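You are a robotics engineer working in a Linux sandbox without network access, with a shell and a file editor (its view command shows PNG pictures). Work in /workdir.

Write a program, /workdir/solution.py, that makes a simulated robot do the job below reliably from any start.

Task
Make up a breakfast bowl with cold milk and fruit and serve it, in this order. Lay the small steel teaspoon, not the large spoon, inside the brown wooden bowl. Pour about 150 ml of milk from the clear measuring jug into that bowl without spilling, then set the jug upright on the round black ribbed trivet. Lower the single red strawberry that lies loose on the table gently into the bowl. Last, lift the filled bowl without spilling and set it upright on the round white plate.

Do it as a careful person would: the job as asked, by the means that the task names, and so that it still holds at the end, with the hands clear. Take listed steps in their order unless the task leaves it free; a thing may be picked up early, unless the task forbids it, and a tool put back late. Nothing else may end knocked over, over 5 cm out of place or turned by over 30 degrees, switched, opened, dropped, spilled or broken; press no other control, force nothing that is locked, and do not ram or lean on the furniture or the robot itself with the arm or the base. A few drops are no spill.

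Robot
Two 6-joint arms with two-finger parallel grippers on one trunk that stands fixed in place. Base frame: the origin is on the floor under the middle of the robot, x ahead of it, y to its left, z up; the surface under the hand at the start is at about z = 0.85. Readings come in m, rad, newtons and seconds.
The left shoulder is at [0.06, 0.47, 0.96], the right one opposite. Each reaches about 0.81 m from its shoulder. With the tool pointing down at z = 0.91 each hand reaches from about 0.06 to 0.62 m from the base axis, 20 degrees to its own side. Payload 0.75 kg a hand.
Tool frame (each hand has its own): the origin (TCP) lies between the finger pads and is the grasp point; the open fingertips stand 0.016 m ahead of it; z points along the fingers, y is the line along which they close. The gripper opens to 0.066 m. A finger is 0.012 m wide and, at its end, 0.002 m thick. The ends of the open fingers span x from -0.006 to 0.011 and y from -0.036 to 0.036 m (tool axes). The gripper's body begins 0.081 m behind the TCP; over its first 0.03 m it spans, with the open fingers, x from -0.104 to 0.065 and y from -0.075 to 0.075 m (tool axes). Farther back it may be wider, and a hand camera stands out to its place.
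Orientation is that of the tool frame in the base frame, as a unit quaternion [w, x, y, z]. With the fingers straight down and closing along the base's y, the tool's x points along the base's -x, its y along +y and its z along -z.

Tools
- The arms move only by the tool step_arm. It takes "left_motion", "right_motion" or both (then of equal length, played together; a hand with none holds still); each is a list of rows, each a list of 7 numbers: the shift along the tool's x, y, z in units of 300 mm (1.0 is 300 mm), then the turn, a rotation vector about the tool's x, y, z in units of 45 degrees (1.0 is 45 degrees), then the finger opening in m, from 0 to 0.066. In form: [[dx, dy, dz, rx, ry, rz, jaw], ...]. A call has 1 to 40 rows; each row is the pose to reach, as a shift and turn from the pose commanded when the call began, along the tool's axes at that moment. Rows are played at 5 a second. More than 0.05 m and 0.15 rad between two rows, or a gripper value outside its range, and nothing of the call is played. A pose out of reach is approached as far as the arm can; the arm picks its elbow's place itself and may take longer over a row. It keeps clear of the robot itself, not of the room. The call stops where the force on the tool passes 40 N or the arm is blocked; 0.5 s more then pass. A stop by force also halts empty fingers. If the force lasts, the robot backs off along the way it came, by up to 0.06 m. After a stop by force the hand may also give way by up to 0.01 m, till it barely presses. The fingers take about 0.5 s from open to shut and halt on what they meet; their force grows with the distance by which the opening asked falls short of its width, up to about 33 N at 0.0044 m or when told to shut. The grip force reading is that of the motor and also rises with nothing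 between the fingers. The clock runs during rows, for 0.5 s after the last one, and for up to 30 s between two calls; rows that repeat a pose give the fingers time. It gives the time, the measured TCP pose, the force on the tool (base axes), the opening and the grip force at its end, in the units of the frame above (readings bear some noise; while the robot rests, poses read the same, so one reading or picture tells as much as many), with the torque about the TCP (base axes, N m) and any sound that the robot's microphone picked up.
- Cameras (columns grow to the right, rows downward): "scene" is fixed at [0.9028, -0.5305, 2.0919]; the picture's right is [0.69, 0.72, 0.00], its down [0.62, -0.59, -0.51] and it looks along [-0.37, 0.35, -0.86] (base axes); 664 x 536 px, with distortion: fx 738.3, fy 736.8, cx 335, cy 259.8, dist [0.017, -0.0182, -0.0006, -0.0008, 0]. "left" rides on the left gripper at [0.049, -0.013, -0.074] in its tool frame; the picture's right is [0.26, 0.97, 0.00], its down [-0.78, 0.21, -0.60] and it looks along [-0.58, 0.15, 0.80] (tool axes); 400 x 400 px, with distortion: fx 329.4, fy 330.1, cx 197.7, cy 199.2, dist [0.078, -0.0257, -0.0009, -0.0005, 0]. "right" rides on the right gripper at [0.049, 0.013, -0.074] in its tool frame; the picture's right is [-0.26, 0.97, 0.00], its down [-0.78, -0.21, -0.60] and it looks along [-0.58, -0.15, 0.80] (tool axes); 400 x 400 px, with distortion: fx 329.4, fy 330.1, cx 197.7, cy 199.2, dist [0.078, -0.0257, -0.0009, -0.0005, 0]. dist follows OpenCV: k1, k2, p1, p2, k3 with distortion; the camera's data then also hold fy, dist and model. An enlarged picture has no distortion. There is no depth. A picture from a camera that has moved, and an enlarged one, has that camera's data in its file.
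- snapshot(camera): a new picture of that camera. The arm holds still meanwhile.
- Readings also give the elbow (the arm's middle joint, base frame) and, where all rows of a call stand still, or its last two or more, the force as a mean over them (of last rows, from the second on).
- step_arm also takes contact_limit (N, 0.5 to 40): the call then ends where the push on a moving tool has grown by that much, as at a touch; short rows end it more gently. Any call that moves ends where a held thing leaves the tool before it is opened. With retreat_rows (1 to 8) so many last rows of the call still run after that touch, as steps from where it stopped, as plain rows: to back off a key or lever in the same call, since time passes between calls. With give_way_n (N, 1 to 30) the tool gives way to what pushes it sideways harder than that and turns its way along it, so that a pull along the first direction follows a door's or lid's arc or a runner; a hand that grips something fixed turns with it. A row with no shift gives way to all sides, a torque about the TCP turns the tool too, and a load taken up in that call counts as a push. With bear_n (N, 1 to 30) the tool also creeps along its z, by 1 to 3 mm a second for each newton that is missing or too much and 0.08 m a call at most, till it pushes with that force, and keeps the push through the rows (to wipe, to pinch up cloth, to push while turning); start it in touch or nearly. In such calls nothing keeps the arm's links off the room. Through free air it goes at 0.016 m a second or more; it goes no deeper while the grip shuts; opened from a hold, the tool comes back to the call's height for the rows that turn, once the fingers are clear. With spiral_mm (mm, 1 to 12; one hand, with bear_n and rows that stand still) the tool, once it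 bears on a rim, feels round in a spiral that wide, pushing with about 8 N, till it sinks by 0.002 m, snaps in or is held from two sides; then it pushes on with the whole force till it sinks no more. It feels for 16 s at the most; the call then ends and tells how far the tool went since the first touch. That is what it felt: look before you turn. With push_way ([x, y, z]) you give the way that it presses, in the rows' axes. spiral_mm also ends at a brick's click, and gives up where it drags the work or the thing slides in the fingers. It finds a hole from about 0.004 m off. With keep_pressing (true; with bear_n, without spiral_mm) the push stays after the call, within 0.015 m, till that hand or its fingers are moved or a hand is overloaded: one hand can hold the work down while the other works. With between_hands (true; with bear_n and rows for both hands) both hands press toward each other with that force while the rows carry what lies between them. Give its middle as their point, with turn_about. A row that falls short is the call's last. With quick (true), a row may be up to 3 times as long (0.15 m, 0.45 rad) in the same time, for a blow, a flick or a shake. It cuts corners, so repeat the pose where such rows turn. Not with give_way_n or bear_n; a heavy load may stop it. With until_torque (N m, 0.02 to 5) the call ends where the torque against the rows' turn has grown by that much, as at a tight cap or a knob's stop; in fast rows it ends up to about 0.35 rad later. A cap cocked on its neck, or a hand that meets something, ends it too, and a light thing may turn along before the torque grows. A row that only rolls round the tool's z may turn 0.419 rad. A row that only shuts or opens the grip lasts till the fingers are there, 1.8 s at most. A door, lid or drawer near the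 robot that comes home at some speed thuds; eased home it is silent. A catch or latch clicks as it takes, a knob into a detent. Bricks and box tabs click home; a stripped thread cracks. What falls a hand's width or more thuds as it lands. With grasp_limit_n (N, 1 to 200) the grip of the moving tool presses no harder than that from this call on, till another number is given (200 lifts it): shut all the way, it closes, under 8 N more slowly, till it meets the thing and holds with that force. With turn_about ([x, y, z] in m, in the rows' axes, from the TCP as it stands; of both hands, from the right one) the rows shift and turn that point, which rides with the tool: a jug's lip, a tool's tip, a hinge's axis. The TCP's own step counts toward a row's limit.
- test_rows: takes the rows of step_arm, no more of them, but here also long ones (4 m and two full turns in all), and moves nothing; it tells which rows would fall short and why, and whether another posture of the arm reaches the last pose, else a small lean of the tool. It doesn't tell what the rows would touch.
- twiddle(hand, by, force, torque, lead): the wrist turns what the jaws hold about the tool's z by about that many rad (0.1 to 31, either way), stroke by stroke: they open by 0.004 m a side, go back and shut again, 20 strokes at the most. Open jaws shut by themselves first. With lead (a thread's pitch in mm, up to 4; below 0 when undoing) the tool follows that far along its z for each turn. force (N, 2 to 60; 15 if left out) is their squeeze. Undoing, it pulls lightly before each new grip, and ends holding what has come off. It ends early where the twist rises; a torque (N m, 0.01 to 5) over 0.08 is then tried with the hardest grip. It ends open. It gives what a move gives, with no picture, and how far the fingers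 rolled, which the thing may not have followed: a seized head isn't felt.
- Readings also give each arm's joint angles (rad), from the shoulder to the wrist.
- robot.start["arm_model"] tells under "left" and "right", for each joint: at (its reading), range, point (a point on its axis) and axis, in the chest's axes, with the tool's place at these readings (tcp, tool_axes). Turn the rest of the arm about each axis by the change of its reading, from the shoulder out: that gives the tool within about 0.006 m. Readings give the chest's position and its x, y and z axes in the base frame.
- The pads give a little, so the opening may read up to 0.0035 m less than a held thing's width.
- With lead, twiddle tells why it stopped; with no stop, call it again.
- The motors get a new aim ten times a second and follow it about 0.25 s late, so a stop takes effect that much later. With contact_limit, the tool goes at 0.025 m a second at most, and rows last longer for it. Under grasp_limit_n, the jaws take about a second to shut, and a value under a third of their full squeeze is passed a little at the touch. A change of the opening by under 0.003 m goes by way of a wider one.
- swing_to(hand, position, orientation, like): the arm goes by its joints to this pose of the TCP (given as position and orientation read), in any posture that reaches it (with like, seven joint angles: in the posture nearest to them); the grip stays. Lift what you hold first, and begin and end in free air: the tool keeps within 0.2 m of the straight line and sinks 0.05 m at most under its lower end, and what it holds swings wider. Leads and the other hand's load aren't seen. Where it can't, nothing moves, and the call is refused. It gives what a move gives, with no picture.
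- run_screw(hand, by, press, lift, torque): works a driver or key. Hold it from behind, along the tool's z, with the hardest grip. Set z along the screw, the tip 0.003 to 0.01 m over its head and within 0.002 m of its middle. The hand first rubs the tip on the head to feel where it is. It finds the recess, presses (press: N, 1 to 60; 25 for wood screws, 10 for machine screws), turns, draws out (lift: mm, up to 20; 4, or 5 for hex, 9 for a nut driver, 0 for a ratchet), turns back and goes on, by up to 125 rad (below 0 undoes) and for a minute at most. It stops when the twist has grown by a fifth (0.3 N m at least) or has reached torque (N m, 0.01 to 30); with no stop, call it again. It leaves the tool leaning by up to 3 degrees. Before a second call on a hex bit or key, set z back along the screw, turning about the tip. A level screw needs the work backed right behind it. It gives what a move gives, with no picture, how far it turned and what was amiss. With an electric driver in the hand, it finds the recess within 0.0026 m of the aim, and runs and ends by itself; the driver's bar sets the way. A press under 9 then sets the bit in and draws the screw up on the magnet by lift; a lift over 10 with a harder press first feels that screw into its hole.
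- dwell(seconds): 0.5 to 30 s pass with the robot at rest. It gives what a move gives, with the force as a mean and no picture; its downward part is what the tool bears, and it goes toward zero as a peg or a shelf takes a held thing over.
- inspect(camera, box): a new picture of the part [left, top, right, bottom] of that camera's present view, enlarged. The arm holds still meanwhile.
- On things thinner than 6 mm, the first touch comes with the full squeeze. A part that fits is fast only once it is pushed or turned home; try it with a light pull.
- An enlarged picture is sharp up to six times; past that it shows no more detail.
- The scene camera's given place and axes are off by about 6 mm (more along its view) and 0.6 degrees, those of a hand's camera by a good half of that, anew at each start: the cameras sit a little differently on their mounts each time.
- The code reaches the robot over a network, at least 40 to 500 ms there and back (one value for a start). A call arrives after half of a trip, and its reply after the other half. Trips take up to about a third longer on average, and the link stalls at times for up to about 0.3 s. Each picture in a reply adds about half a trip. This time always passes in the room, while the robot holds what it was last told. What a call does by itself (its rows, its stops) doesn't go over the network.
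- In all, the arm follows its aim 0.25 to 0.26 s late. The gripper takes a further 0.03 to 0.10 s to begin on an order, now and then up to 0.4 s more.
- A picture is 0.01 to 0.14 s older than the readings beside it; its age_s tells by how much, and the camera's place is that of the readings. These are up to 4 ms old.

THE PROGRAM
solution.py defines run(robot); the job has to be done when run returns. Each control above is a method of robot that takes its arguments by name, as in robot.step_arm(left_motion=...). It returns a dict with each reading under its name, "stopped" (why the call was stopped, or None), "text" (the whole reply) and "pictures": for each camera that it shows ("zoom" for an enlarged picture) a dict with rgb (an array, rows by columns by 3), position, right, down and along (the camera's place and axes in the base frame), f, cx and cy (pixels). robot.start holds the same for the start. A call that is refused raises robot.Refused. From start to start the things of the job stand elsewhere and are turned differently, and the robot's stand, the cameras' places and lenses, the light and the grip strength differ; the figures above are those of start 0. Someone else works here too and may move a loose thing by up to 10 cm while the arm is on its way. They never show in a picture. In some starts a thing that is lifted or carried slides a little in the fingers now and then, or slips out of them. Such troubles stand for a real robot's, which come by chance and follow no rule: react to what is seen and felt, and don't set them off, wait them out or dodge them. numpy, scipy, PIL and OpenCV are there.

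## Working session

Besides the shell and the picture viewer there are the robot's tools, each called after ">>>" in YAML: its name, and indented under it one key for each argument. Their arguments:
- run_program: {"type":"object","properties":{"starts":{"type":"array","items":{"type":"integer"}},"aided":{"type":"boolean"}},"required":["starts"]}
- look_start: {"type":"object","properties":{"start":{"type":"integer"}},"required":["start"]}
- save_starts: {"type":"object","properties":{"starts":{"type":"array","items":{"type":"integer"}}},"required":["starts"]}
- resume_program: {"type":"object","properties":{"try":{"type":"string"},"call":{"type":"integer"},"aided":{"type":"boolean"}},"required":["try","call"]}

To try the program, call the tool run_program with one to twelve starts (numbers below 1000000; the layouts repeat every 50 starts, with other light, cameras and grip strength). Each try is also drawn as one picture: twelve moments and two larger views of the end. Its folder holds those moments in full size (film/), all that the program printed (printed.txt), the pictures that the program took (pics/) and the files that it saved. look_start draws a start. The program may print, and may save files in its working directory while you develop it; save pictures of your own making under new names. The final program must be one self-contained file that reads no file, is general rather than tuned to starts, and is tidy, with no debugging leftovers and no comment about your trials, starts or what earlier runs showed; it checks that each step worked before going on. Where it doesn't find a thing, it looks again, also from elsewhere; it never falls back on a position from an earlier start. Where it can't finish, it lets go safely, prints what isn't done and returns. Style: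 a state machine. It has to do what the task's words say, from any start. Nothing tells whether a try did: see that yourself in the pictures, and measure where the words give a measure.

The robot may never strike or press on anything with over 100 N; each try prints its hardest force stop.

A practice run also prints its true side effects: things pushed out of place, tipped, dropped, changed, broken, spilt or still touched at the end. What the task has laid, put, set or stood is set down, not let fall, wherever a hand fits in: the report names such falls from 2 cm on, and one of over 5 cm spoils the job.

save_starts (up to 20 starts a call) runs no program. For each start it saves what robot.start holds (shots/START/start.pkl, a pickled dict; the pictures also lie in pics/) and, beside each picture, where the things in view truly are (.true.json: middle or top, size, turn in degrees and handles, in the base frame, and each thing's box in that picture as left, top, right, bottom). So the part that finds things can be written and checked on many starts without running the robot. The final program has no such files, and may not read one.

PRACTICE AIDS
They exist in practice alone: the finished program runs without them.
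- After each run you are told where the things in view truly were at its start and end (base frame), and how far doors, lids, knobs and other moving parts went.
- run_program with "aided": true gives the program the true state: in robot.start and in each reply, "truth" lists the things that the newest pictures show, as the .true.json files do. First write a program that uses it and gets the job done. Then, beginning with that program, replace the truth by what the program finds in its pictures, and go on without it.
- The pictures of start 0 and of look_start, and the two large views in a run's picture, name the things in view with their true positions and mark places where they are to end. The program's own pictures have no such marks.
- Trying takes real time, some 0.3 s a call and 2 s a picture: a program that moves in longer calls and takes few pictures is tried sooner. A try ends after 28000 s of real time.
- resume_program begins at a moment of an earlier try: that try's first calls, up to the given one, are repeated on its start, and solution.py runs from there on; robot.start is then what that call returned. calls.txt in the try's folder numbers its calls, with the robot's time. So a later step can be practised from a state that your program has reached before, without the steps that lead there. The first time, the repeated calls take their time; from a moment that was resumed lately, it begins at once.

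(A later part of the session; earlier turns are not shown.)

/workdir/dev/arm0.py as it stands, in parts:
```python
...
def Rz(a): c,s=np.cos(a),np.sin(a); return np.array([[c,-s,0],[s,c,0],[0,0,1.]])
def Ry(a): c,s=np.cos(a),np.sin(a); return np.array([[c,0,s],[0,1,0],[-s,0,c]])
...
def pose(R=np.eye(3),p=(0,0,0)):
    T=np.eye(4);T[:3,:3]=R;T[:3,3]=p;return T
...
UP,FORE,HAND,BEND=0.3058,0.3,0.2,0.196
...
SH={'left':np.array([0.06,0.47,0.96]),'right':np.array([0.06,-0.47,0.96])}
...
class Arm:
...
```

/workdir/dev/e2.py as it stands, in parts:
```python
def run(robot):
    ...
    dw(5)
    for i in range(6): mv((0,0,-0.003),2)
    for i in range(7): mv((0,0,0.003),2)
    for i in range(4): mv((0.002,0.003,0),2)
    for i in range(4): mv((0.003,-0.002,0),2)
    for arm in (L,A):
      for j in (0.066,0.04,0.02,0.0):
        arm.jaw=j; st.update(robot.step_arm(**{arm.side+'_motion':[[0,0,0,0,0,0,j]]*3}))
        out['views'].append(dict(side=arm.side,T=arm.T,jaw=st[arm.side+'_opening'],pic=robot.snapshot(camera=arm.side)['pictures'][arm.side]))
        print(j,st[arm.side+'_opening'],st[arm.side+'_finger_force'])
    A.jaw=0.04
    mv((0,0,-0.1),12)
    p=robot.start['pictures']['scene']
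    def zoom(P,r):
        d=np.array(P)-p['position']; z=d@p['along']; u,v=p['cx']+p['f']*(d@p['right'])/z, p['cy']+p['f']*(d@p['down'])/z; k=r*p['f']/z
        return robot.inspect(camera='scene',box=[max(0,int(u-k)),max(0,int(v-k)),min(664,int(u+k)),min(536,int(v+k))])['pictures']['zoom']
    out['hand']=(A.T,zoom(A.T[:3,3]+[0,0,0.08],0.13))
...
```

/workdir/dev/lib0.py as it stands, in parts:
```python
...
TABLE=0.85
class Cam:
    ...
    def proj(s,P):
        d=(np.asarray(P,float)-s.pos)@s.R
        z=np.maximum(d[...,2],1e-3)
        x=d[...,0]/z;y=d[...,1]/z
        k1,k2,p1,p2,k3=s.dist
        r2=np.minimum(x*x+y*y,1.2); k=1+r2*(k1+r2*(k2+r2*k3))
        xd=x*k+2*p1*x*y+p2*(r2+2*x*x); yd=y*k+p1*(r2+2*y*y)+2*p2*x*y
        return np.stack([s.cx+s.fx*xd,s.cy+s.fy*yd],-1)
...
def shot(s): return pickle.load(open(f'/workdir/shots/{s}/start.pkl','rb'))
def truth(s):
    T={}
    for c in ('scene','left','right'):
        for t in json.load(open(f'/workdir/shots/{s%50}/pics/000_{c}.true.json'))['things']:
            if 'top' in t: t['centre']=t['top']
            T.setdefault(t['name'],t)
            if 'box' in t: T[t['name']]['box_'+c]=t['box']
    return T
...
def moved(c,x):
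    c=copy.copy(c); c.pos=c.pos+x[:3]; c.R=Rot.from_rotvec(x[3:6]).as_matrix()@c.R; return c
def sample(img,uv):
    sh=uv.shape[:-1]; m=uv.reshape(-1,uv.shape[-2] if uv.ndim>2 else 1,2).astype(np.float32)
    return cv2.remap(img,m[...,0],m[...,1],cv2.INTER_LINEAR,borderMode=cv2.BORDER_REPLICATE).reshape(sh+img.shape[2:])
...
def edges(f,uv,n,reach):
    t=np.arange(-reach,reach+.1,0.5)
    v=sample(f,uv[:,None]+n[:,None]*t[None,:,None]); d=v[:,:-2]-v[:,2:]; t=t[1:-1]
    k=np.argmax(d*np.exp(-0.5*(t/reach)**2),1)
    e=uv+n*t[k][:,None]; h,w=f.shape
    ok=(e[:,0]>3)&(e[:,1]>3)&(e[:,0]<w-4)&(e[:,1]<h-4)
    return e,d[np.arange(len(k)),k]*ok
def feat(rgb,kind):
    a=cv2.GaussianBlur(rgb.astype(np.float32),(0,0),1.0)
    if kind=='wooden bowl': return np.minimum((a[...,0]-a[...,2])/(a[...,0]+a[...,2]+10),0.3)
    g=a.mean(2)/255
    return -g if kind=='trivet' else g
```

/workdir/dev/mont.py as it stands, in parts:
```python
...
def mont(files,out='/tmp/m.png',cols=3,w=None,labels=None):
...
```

View /tmp/m.png

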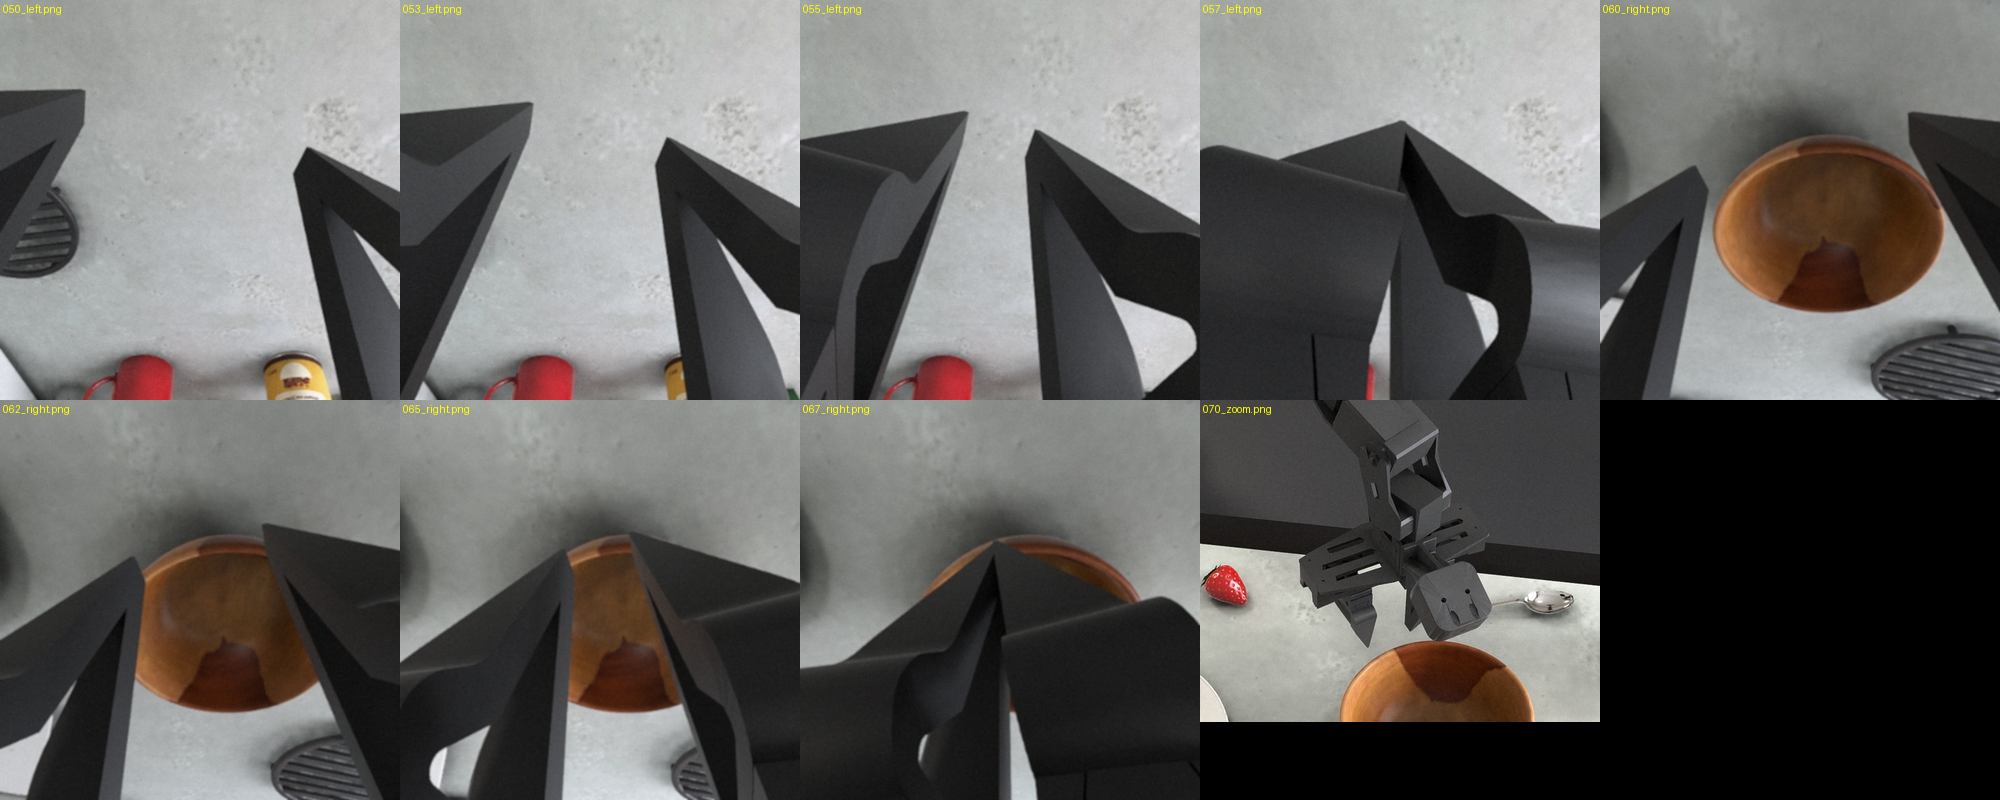

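```bash
cd /workdir; cat > /tmp/r.py <<'E'
import sys,time; sys.path.insert(0,'/workdir/dev')
from lib0 import *; from arm0 import *
g=np.mgrid[-.075:.06:.001,-.06:.06:.001,.0045:.145:.001]; x,y,z=g
r=np.hypot(x,y); ph=np.arctan2(y,-x)
ins=r<0.0485+0.0095*z/.145+0.012*np.exp(-(ph/.35)**2)*np.clip((z-.115)/.03,0,1)**2
for lip in ((-.070,.143),(-.058,.145)):
  print([(t,int((ins&((x-lip[0])*np.sin(np.radians(t))+(z-lip[1])*np.cos(np.radians(t))<0)).sum()/1000)) for t in range(45,90,3)])
print('level',[(h,int((ins&(z<h)).sum()/1000)) for h in (.016,.035,.036,.037)])
def ikv(T):
    w=T[...,:3,3]-HAND*T[...,:3,2]-SH['left']
    a=np.arctan2(w[...,1],w[...,0]); r=np.hypot(w[...,0],w[...,1]); d2=(w*w).sum(-1)
    c=np.clip((d2-UP*UP-FORE*FORE)/(2*UP*FORE),-1,1); k=np.arccos(c)
    b=np.arctan2(r,w[...,2])-np.arctan2(FORE*np.sin(k),UP+FORE*c)-BEND
    F=Rot.from_euler('ZY',np.stack([a,b+k+BEND],-1).reshape(-1,2)).as_matrix().reshape(T.shape[:-2]+(3,3))
    M=np.swapaxes(F,-1,-2)@T[...,:3,:3]
    return np.stack([a,b,k+BEND,np.arctan2(M[...,1,2],M[...,0,2]),np.arccos(np.clip(M[...,2,2],-1,1)),np.arctan2(M[...,2,1],-M[...,2,0])],-1)
def ok(T):
    q=ikv(T); return (q[...,2]>0.55)&(q[...,2]<2.8)&(q[...,4]>0.25)&(q[...,4]<2.1)&(abs(q[...,3])<2.9)&(abs(q[...,5])<2.9)&(q[...,1]<1.15)
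def frame(y,z,p): y=np.array(y,float);z=np.array(z,float); return pose(np.stack([np.cross(y,z),y,z],1),p)
rad=np.radians
fam={}
for b in (0,15,30,45,60,75):
    fam['H',b]=[frame([0,s,0],[-np.sin(rad(b)),0,-np.cos(rad(b))],[.093,0,.122 if b<50 else .1]) for s in (1,-1)]
for gm in (0,20,40):
  for ph in (35,90):
    L=[]
    for p in (rad(ph),-rad(ph)):
        n=np.array([np.cos(p),np.sin(p),0]);t=np.array([-n[1],n[0],0])
        L+=[frame(s*n,u*np.sin(rad(gm))*t-[0,0,np.cos(rad(gm))],n*.058+[0,0,.128]) for s in (1,-1) for u in (1,-1)]
    fam['R',gm,ph]=L
for gm in (50,70):
    fam['C',gm]=[frame([s,0,0],[0,u*np.sin(rad(gm)),-np.cos(rad(gm))],[.095,0,.095]) for s in (1,-1) for u in (1,-1)]
A=np.arange(24)*np.pi/12
res={}
for k,Gs in fam.items():
    c=np.zeros(5,int); 
    for s in range(50):
        T=truth(s); j=T['measuring jug']; J=pose(Rz(rad(j['yaw'])),np.r_[j['centre'][:2],TABLE])@pose(p=(-.0145,0,0))
        b=np.r_[T['wooden bowl']['centre'][:2],0.95]
        P=np.array([[pose(Rz(a),b)@pose(Ry(-rad(t)),(.02,0,0))@pose(p=(.072,0,-.143)) for t in (45,60,80)] for a in A])
        V=np.array([[pose(Rz(a),np.r_[T['trivet']['centre'][:2],z]) for z in (.868,.9)] for a in A])
        f=np.array([[ok(np.array([J@G,J@G@pose(p=(0,0,-.05)),pose(p=(0,0,.04))@J@G])).all(),ok(P@G).all(1).any(),ok(V@G).all(1).any()] for G in Gs])
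        c+=np.r_[f.any(0),f[:,1:].all(1).any(),f.all(1).any()]; res[k,s]=f.all(1).any()
    print(k,c)
for f in 'HRC': print(f,[s for s in range(50) if not any(res[k,s] for k in fam if k[0]==f)])
E
python3 /tmp/r.py
```

```text
[(45, 580), (48, 515), (51, 444), (54, 372), (57, 305), (60, 242), (63, 185), (66, 135), (69, 91), (72, 54), (75, 26), (78, 7), (81, 0), (84, 0), (87, 0)]
[(45, 712), (48, 656), (51, 595), (54, 528), (57, 458), (60, 390), (63, 326), (66, 265), (69, 209), (72, 158), (75, 112), (78, 72), (81, 38), (84, 12), (87, 2)]
level [(0.016, 91), (0.035, 241), (0.036, 249), (0.037, 257)]
('H', 0) [50  2 30  1  1]
('H', 15) [48  0 47  0  0]
('H', 30) [37  0 50  0  0]
('H', 45) [28  0 50  0  0]
('H', 60) [25  0 50  0  0]
('H', 75) [20  3 50  3  1]
('R', 0, 35) [50 12 21  5  5]
('R', 0, 90) [50 33 21 14 14]
('R', 20, 35) [50 39 30 23 23]
('R', 20, 90) [50 44 30 26 26]
('R', 40, 35) [50 47 48 45 45]
('R', 40, 90) [50 46 48 44 36]
('C', 50) [44 46 50 46 40]
('C', 70) [43 49 50 49 42]
H [0, 1, 2, 3, 4, 5, 6, 7, 8, 9, 10, 11, 12, 13, 14, 15, 16, 17, 18, 19, 20, 21, 22, 23, 24, 25, 26, 27, 28, 29, 30, 31, 32, 33, 34, 35, 36, 37, 39, 40, 41, 42, 43, 44, 45, 46, 48, 49]
R [11, 23, 37, 43, 44]
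C [6, 27, 30, 34, 38, 44]
```

```bash
cd /workdir; cat > /tmp/a.py <<'E'
import sys,time; sys.path.insert(0,'/workdir/dev')
from lib0 import *; from arm0 import *; from mont import mont
np.set_printoptions(suppress=True,linewidth=200,legacy='1.25',precision=2)
d=pickle.load(open('runs/008_start13/data.pkl','rb'))
def toolcam(pic,T):
    c=Cam(pic); c.pos=T[:3,:3].T@(c.pos-T[:3,3]); c.R=T[:3,:3].T@c.R; return c
def segs(p,w):
    L=[]
    for g in (1,-1):
        a=np.array([p[0],g*(w/2+p[1]),.016]); b=np.array([-p[0],g*w/2,.016])
        L+=[(a+[p[2],g*p[3],-.03],a,g),(np.array([p[0],g*w/2,.016]),b,g),(b,b+[-p[4],0,-.04],g)]
    return L
def pts(c,p,w,x):
    U=[];N=[]
    for a,b,g in segs(p,w):
        uv=c.proj(a+(b-a)*np.linspace(.12,.88,10)[:,None]-x); t=uv[-1]-uv[0]; t/=np.linalg.norm(t)
        U.append(uv); N.append(np.tile(-g*np.array([t[1],-t[0]]),(10,1)))
    return np.concatenate(U),np.concatenate(N)
def fe(c): return -np.log(cv2.GaussianBlur(c.rgb.max(2).astype(np.float32),(0,0),0.8)+60)
def fit(c,p,w):
    f=fe(c); best=(-1,)
    for x in np.mgrid[-12:13:1.5,-12:13:1.5,-15:16:3].reshape(3,-1).T/1000@c.R.T:
        U,N=pts(c,p,w,x); s=np.clip(sample(f,U-4*N)-sample(f,U+4*N),-.3,.3).mean()
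        if s>best[0]: best=(s,x)
    x=best[1]
    for reach in (10,5,3):
        U,N=pts(c,p,w,x); e,wt=edges(f,U,N,reach); ok=wt>0.03
        o=least_squares(lambda x:((pts(c,p,w,x)[0]-e)*N).sum(1)[ok],x,loss='soft_l1',x_scale=1e-3); x=o.x
    return x,e,N,ok,o.fun
p=np.array([.006,.001,.006,.012,.008])
V=[v for v in d['views'] if v['jaw']>0.03]
for it in range(2):
    O=[]
    for v in V:
        c=toolcam(v['pic'],v['T']); x,e,N,ok,r=fit(c,p,v['jaw']); U,N=pts(c,p,v['jaw'],x); e,wt=edges(fe(c),U,N,14); O.append((c,v['jaw'],e,N,wt>.03,v['side']=='right'))
    o=least_squares(lambda z:np.concatenate([((pts(c,z[:5],w,z[5+3*r:8+3*r])[0]-e)*N).sum(1)[ok] for c,w,e,N,ok,r in O]),np.r_[p,np.zeros(6)],loss='cauchy',x_scale=1e-3)
    p=o.x[:5]; print(o.x*1000,np.median(abs(o.fun)))
L=[]
for c,w,e,N,ok,r in O:
    im=c.rgb.copy()
    for u in pts(c,p,w,o.x[5+3*r:8+3*r])[0]: cv2.circle(im,tuple(np.round(u).astype(int).tolist()),1,(0,255,0),-1)
    L.append(im)
mont(L,cols=4)
for side in ('left','right'):
    X=[]
    for s in range(0,50,2):
        st=shot(s); c=toolcam(st['pictures'][side],Arm(None,side,st).T); x,e,N,ok,r=fit(c,p,st[side+'_opening']); X.append(np.r_[x*1000,np.median(abs(r)),ok.sum()])
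    X=np.array(X); print(side,c.pos,X.mean(0),X.std(0),abs(X).max(0),X[:,4].min())
E
time python3 /tmp/a.py
```

```text
[ 4.81  1.86  6.13 12.95  6.04 -5.39  0.71 -0.78  0.89 -0.87 -1.35] 0.293220603654928
[ 4.78  2.16  6.25 12.59  6.29 -5.3   0.73 -0.86  0.96 -0.88 -1.39] 0.26561501833108475
left [ 0.05 -0.01 -0.07] [-4.11  1.53  0.55  0.64 52.  ] [2.01 2.45 3.61 0.23 5.31] [ 7.25  5.68 11.81  1.   57.  ] 36.0
right [ 0.05  0.01 -0.07] [-3.77 -0.4   0.8   0.77 54.4 ] [2.57 2.79 2.7  0.28 3.84] [ 8.97  5.93  5.87  1.43 59.  ] 39.0
real	0m59.176s
user	0m59.090s
sys	0m0.140s
```

View /tmp/m.png

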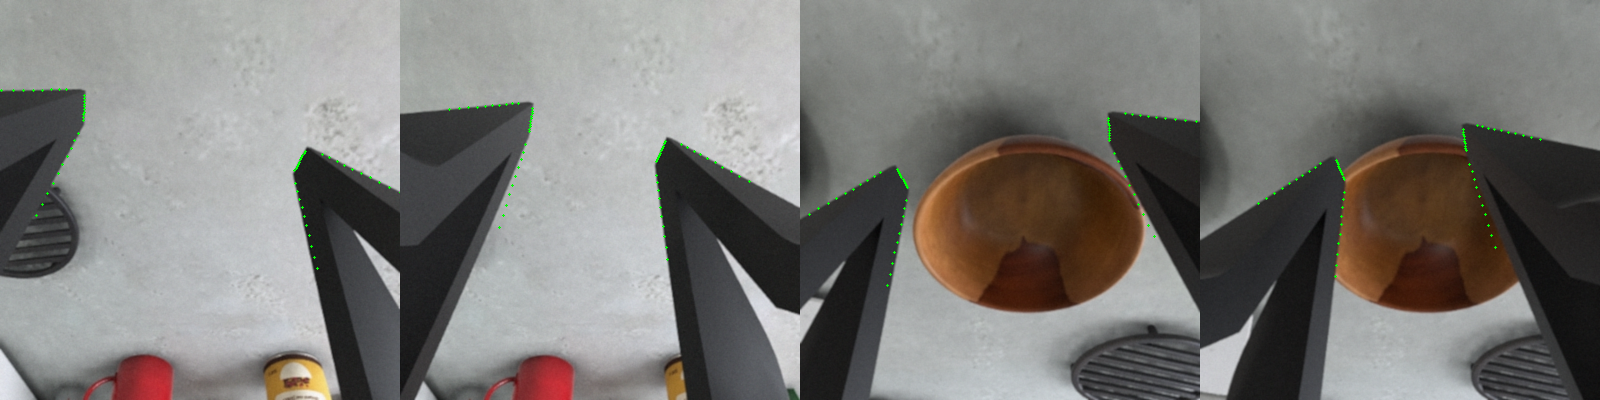

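```bash
cd /workdir; cat > /tmp/a.py <<'E'
import sys,time; sys.path.insert(0,'/workdir/dev')
from lib0 import *; from arm0 import *; from mont import mont
from scipy.sparse import lil_matrix
np.set_printoptions(suppress=True,linewidth=200,legacy='1.25',precision=2)
d=pickle.load(open('runs/008_start13/data.pkl','rb'))
def toolcam(pic,T):
    c=Cam(pic); c.pos=T[:3,:3].T@(c.pos-T[:3,3]); c.R=T[:3,:3].T@c.R; return c
def P3(p,w):
    L=[]
    for g in (1,-1):
        f=lambda x,y,z:np.array([x,g*(w/2+y),z])
        L+=[(f(p[0],p[1],-.014),f(p[2],p[3],p[4])),(f(p[2],p[5],p[4]),f(p[6],p[5],p[7])),(f(p[6],p[5],p[7]),f(p[8],p[9],-.024))]
    return np.array([a+(b-a)*np.linspace(.12,.88,10)[:,None] for a,b in L])
def pts(c,p,w,x):
    uv=c.proj(P3(p,w)-x); t=uv[...,-1:,:]-uv[...,:1,:]; t/=np.linalg.norm(t,axis=-1,keepdims=True)
    N=np.stack([-t[...,1],t[...,0]],-1)*np.repeat([1,-1],3)[:,None,None]+0*uv
    return uv.reshape(uv.shape[:-3]+(60,2)),N.reshape(uv.shape[:-3]+(60,2))
def fe(c): return -np.log(cv2.GaussianBlur(c.rgb.max(2).astype(np.float32),(0,0),0.8)+60)
def fit(c,p,w):
    f=fe(c); X=np.mgrid[-12:13:1.5,-12:13:1.5,-15:16:3].reshape(3,-1).T/1000@c.R.T
    U,N=pts(c,p,w,X[:,None,None]); x=X[np.argmax(np.clip(sample(f,U-4*N)-sample(f,U+4*N),-.3,.3).mean(1))]
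    for reach in (10,6,5):
        U,N=pts(c,p,w,x); e,wt=edges(f,U,N,reach); ok=wt>0.03
        o=least_squares(lambda x:((pts(c,p,w,x)[0]-e)*N).sum(1)[ok],x,loss='soft_l1',x_scale=1e-3); x=o.x
    return x,e,N,ok
p0=np.array([.015,.0126,.0088,.002,.016,0,-.0008,.016,-.007,.002]);p=p0
V=[(toolcam(v['pic'],v['T']),v['jaw'],int(v['side']=='right')) for v in d['views'] if v['jaw']>0.03]
for side in ('left','right'):
    for s in range(0,50,2):
        st=shot(s); V.append((toolcam(st['pictures'][side],Arm(None,side,st).T),st[side+'_opening'],len(V)-2))
n=len(V)-2
for it in range(2):
    O=[fit(c,p,w) for c,w,k in V]; X=np.zeros((n,6))
    for (c,w,k),o in zip(V,O): X[k,:3]=o[0]
    def f(z):
        X=z[10:].reshape(n,6)
        return np.concatenate([((pts(moved(c,X[k]),z[:10],w,0)[0]-e)*N).sum(1)*ok/.5 for (c,w,k),(x,e,N,ok) in zip(V,O)]+[(X/np.repeat([.003,.004],3)).ravel(),(z[:10]-p0)/.005])
    S=lil_matrix((60*len(V)+6*n+10,10+6*n)); S[:60*len(V),:10]=1; S[-10:,:10]=1
    for i,(c,w,k) in enumerate(V): S[60*i:60*i+60,10+6*k:16+6*k]=1; S[60*len(V)+6*k:60*len(V)+6*k+6,10+6*k:16+6*k]=1
    from scipy.optimize._numdiff import approx_derivative
    o=least_squares(f,np.r_[p,X.ravel()],jac=lambda z:approx_derivative(f,z,method='2-point',sparsity=S).toarray(),loss='soft_l1',x_scale=1e-3,max_nfev=15)
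    p=o.x[:10]; X=o.x[10:].reshape(n,6); print(p*1000,np.median(abs(o.fun))*.5,X.mean(0)*1000,X.std(0)*1000,X[:2]*1000)
E
time python3 /tmp/a.py
```

```text
[ 14.79  14.95   8.63   2.85  15.76   0.15  -0.98  15.89 -12.21   3.2 ] 0.15036643069435485 [ 0.15  0.68  0.27 -0.78  0.01  1.23] [2.4  2.76 3.53 2.16 0.88 4.86] [[-1.17  0.74 -1.57  0.54  0.63  1.74]
 [ 5.18 -0.97 -2.18 -1.33  0.54 -1.52]]
[ 14.72  15.53   8.64   3.25  15.42   0.05  -0.68  15.43 -14.74   3.92] 0.15488794459487415 [ 0.3   0.51 -0.1  -0.98  0.01  0.73] [2.36 2.69 3.03 2.34 1.16 5.  ] [[-1.12  0.57 -1.58 -1.55  0.52  1.54]
 [ 5.13 -0.83 -2.19  0.16  1.57 -1.04]]
real	0m12.678s
user	0m18.574s
sys	0m0.523s
```

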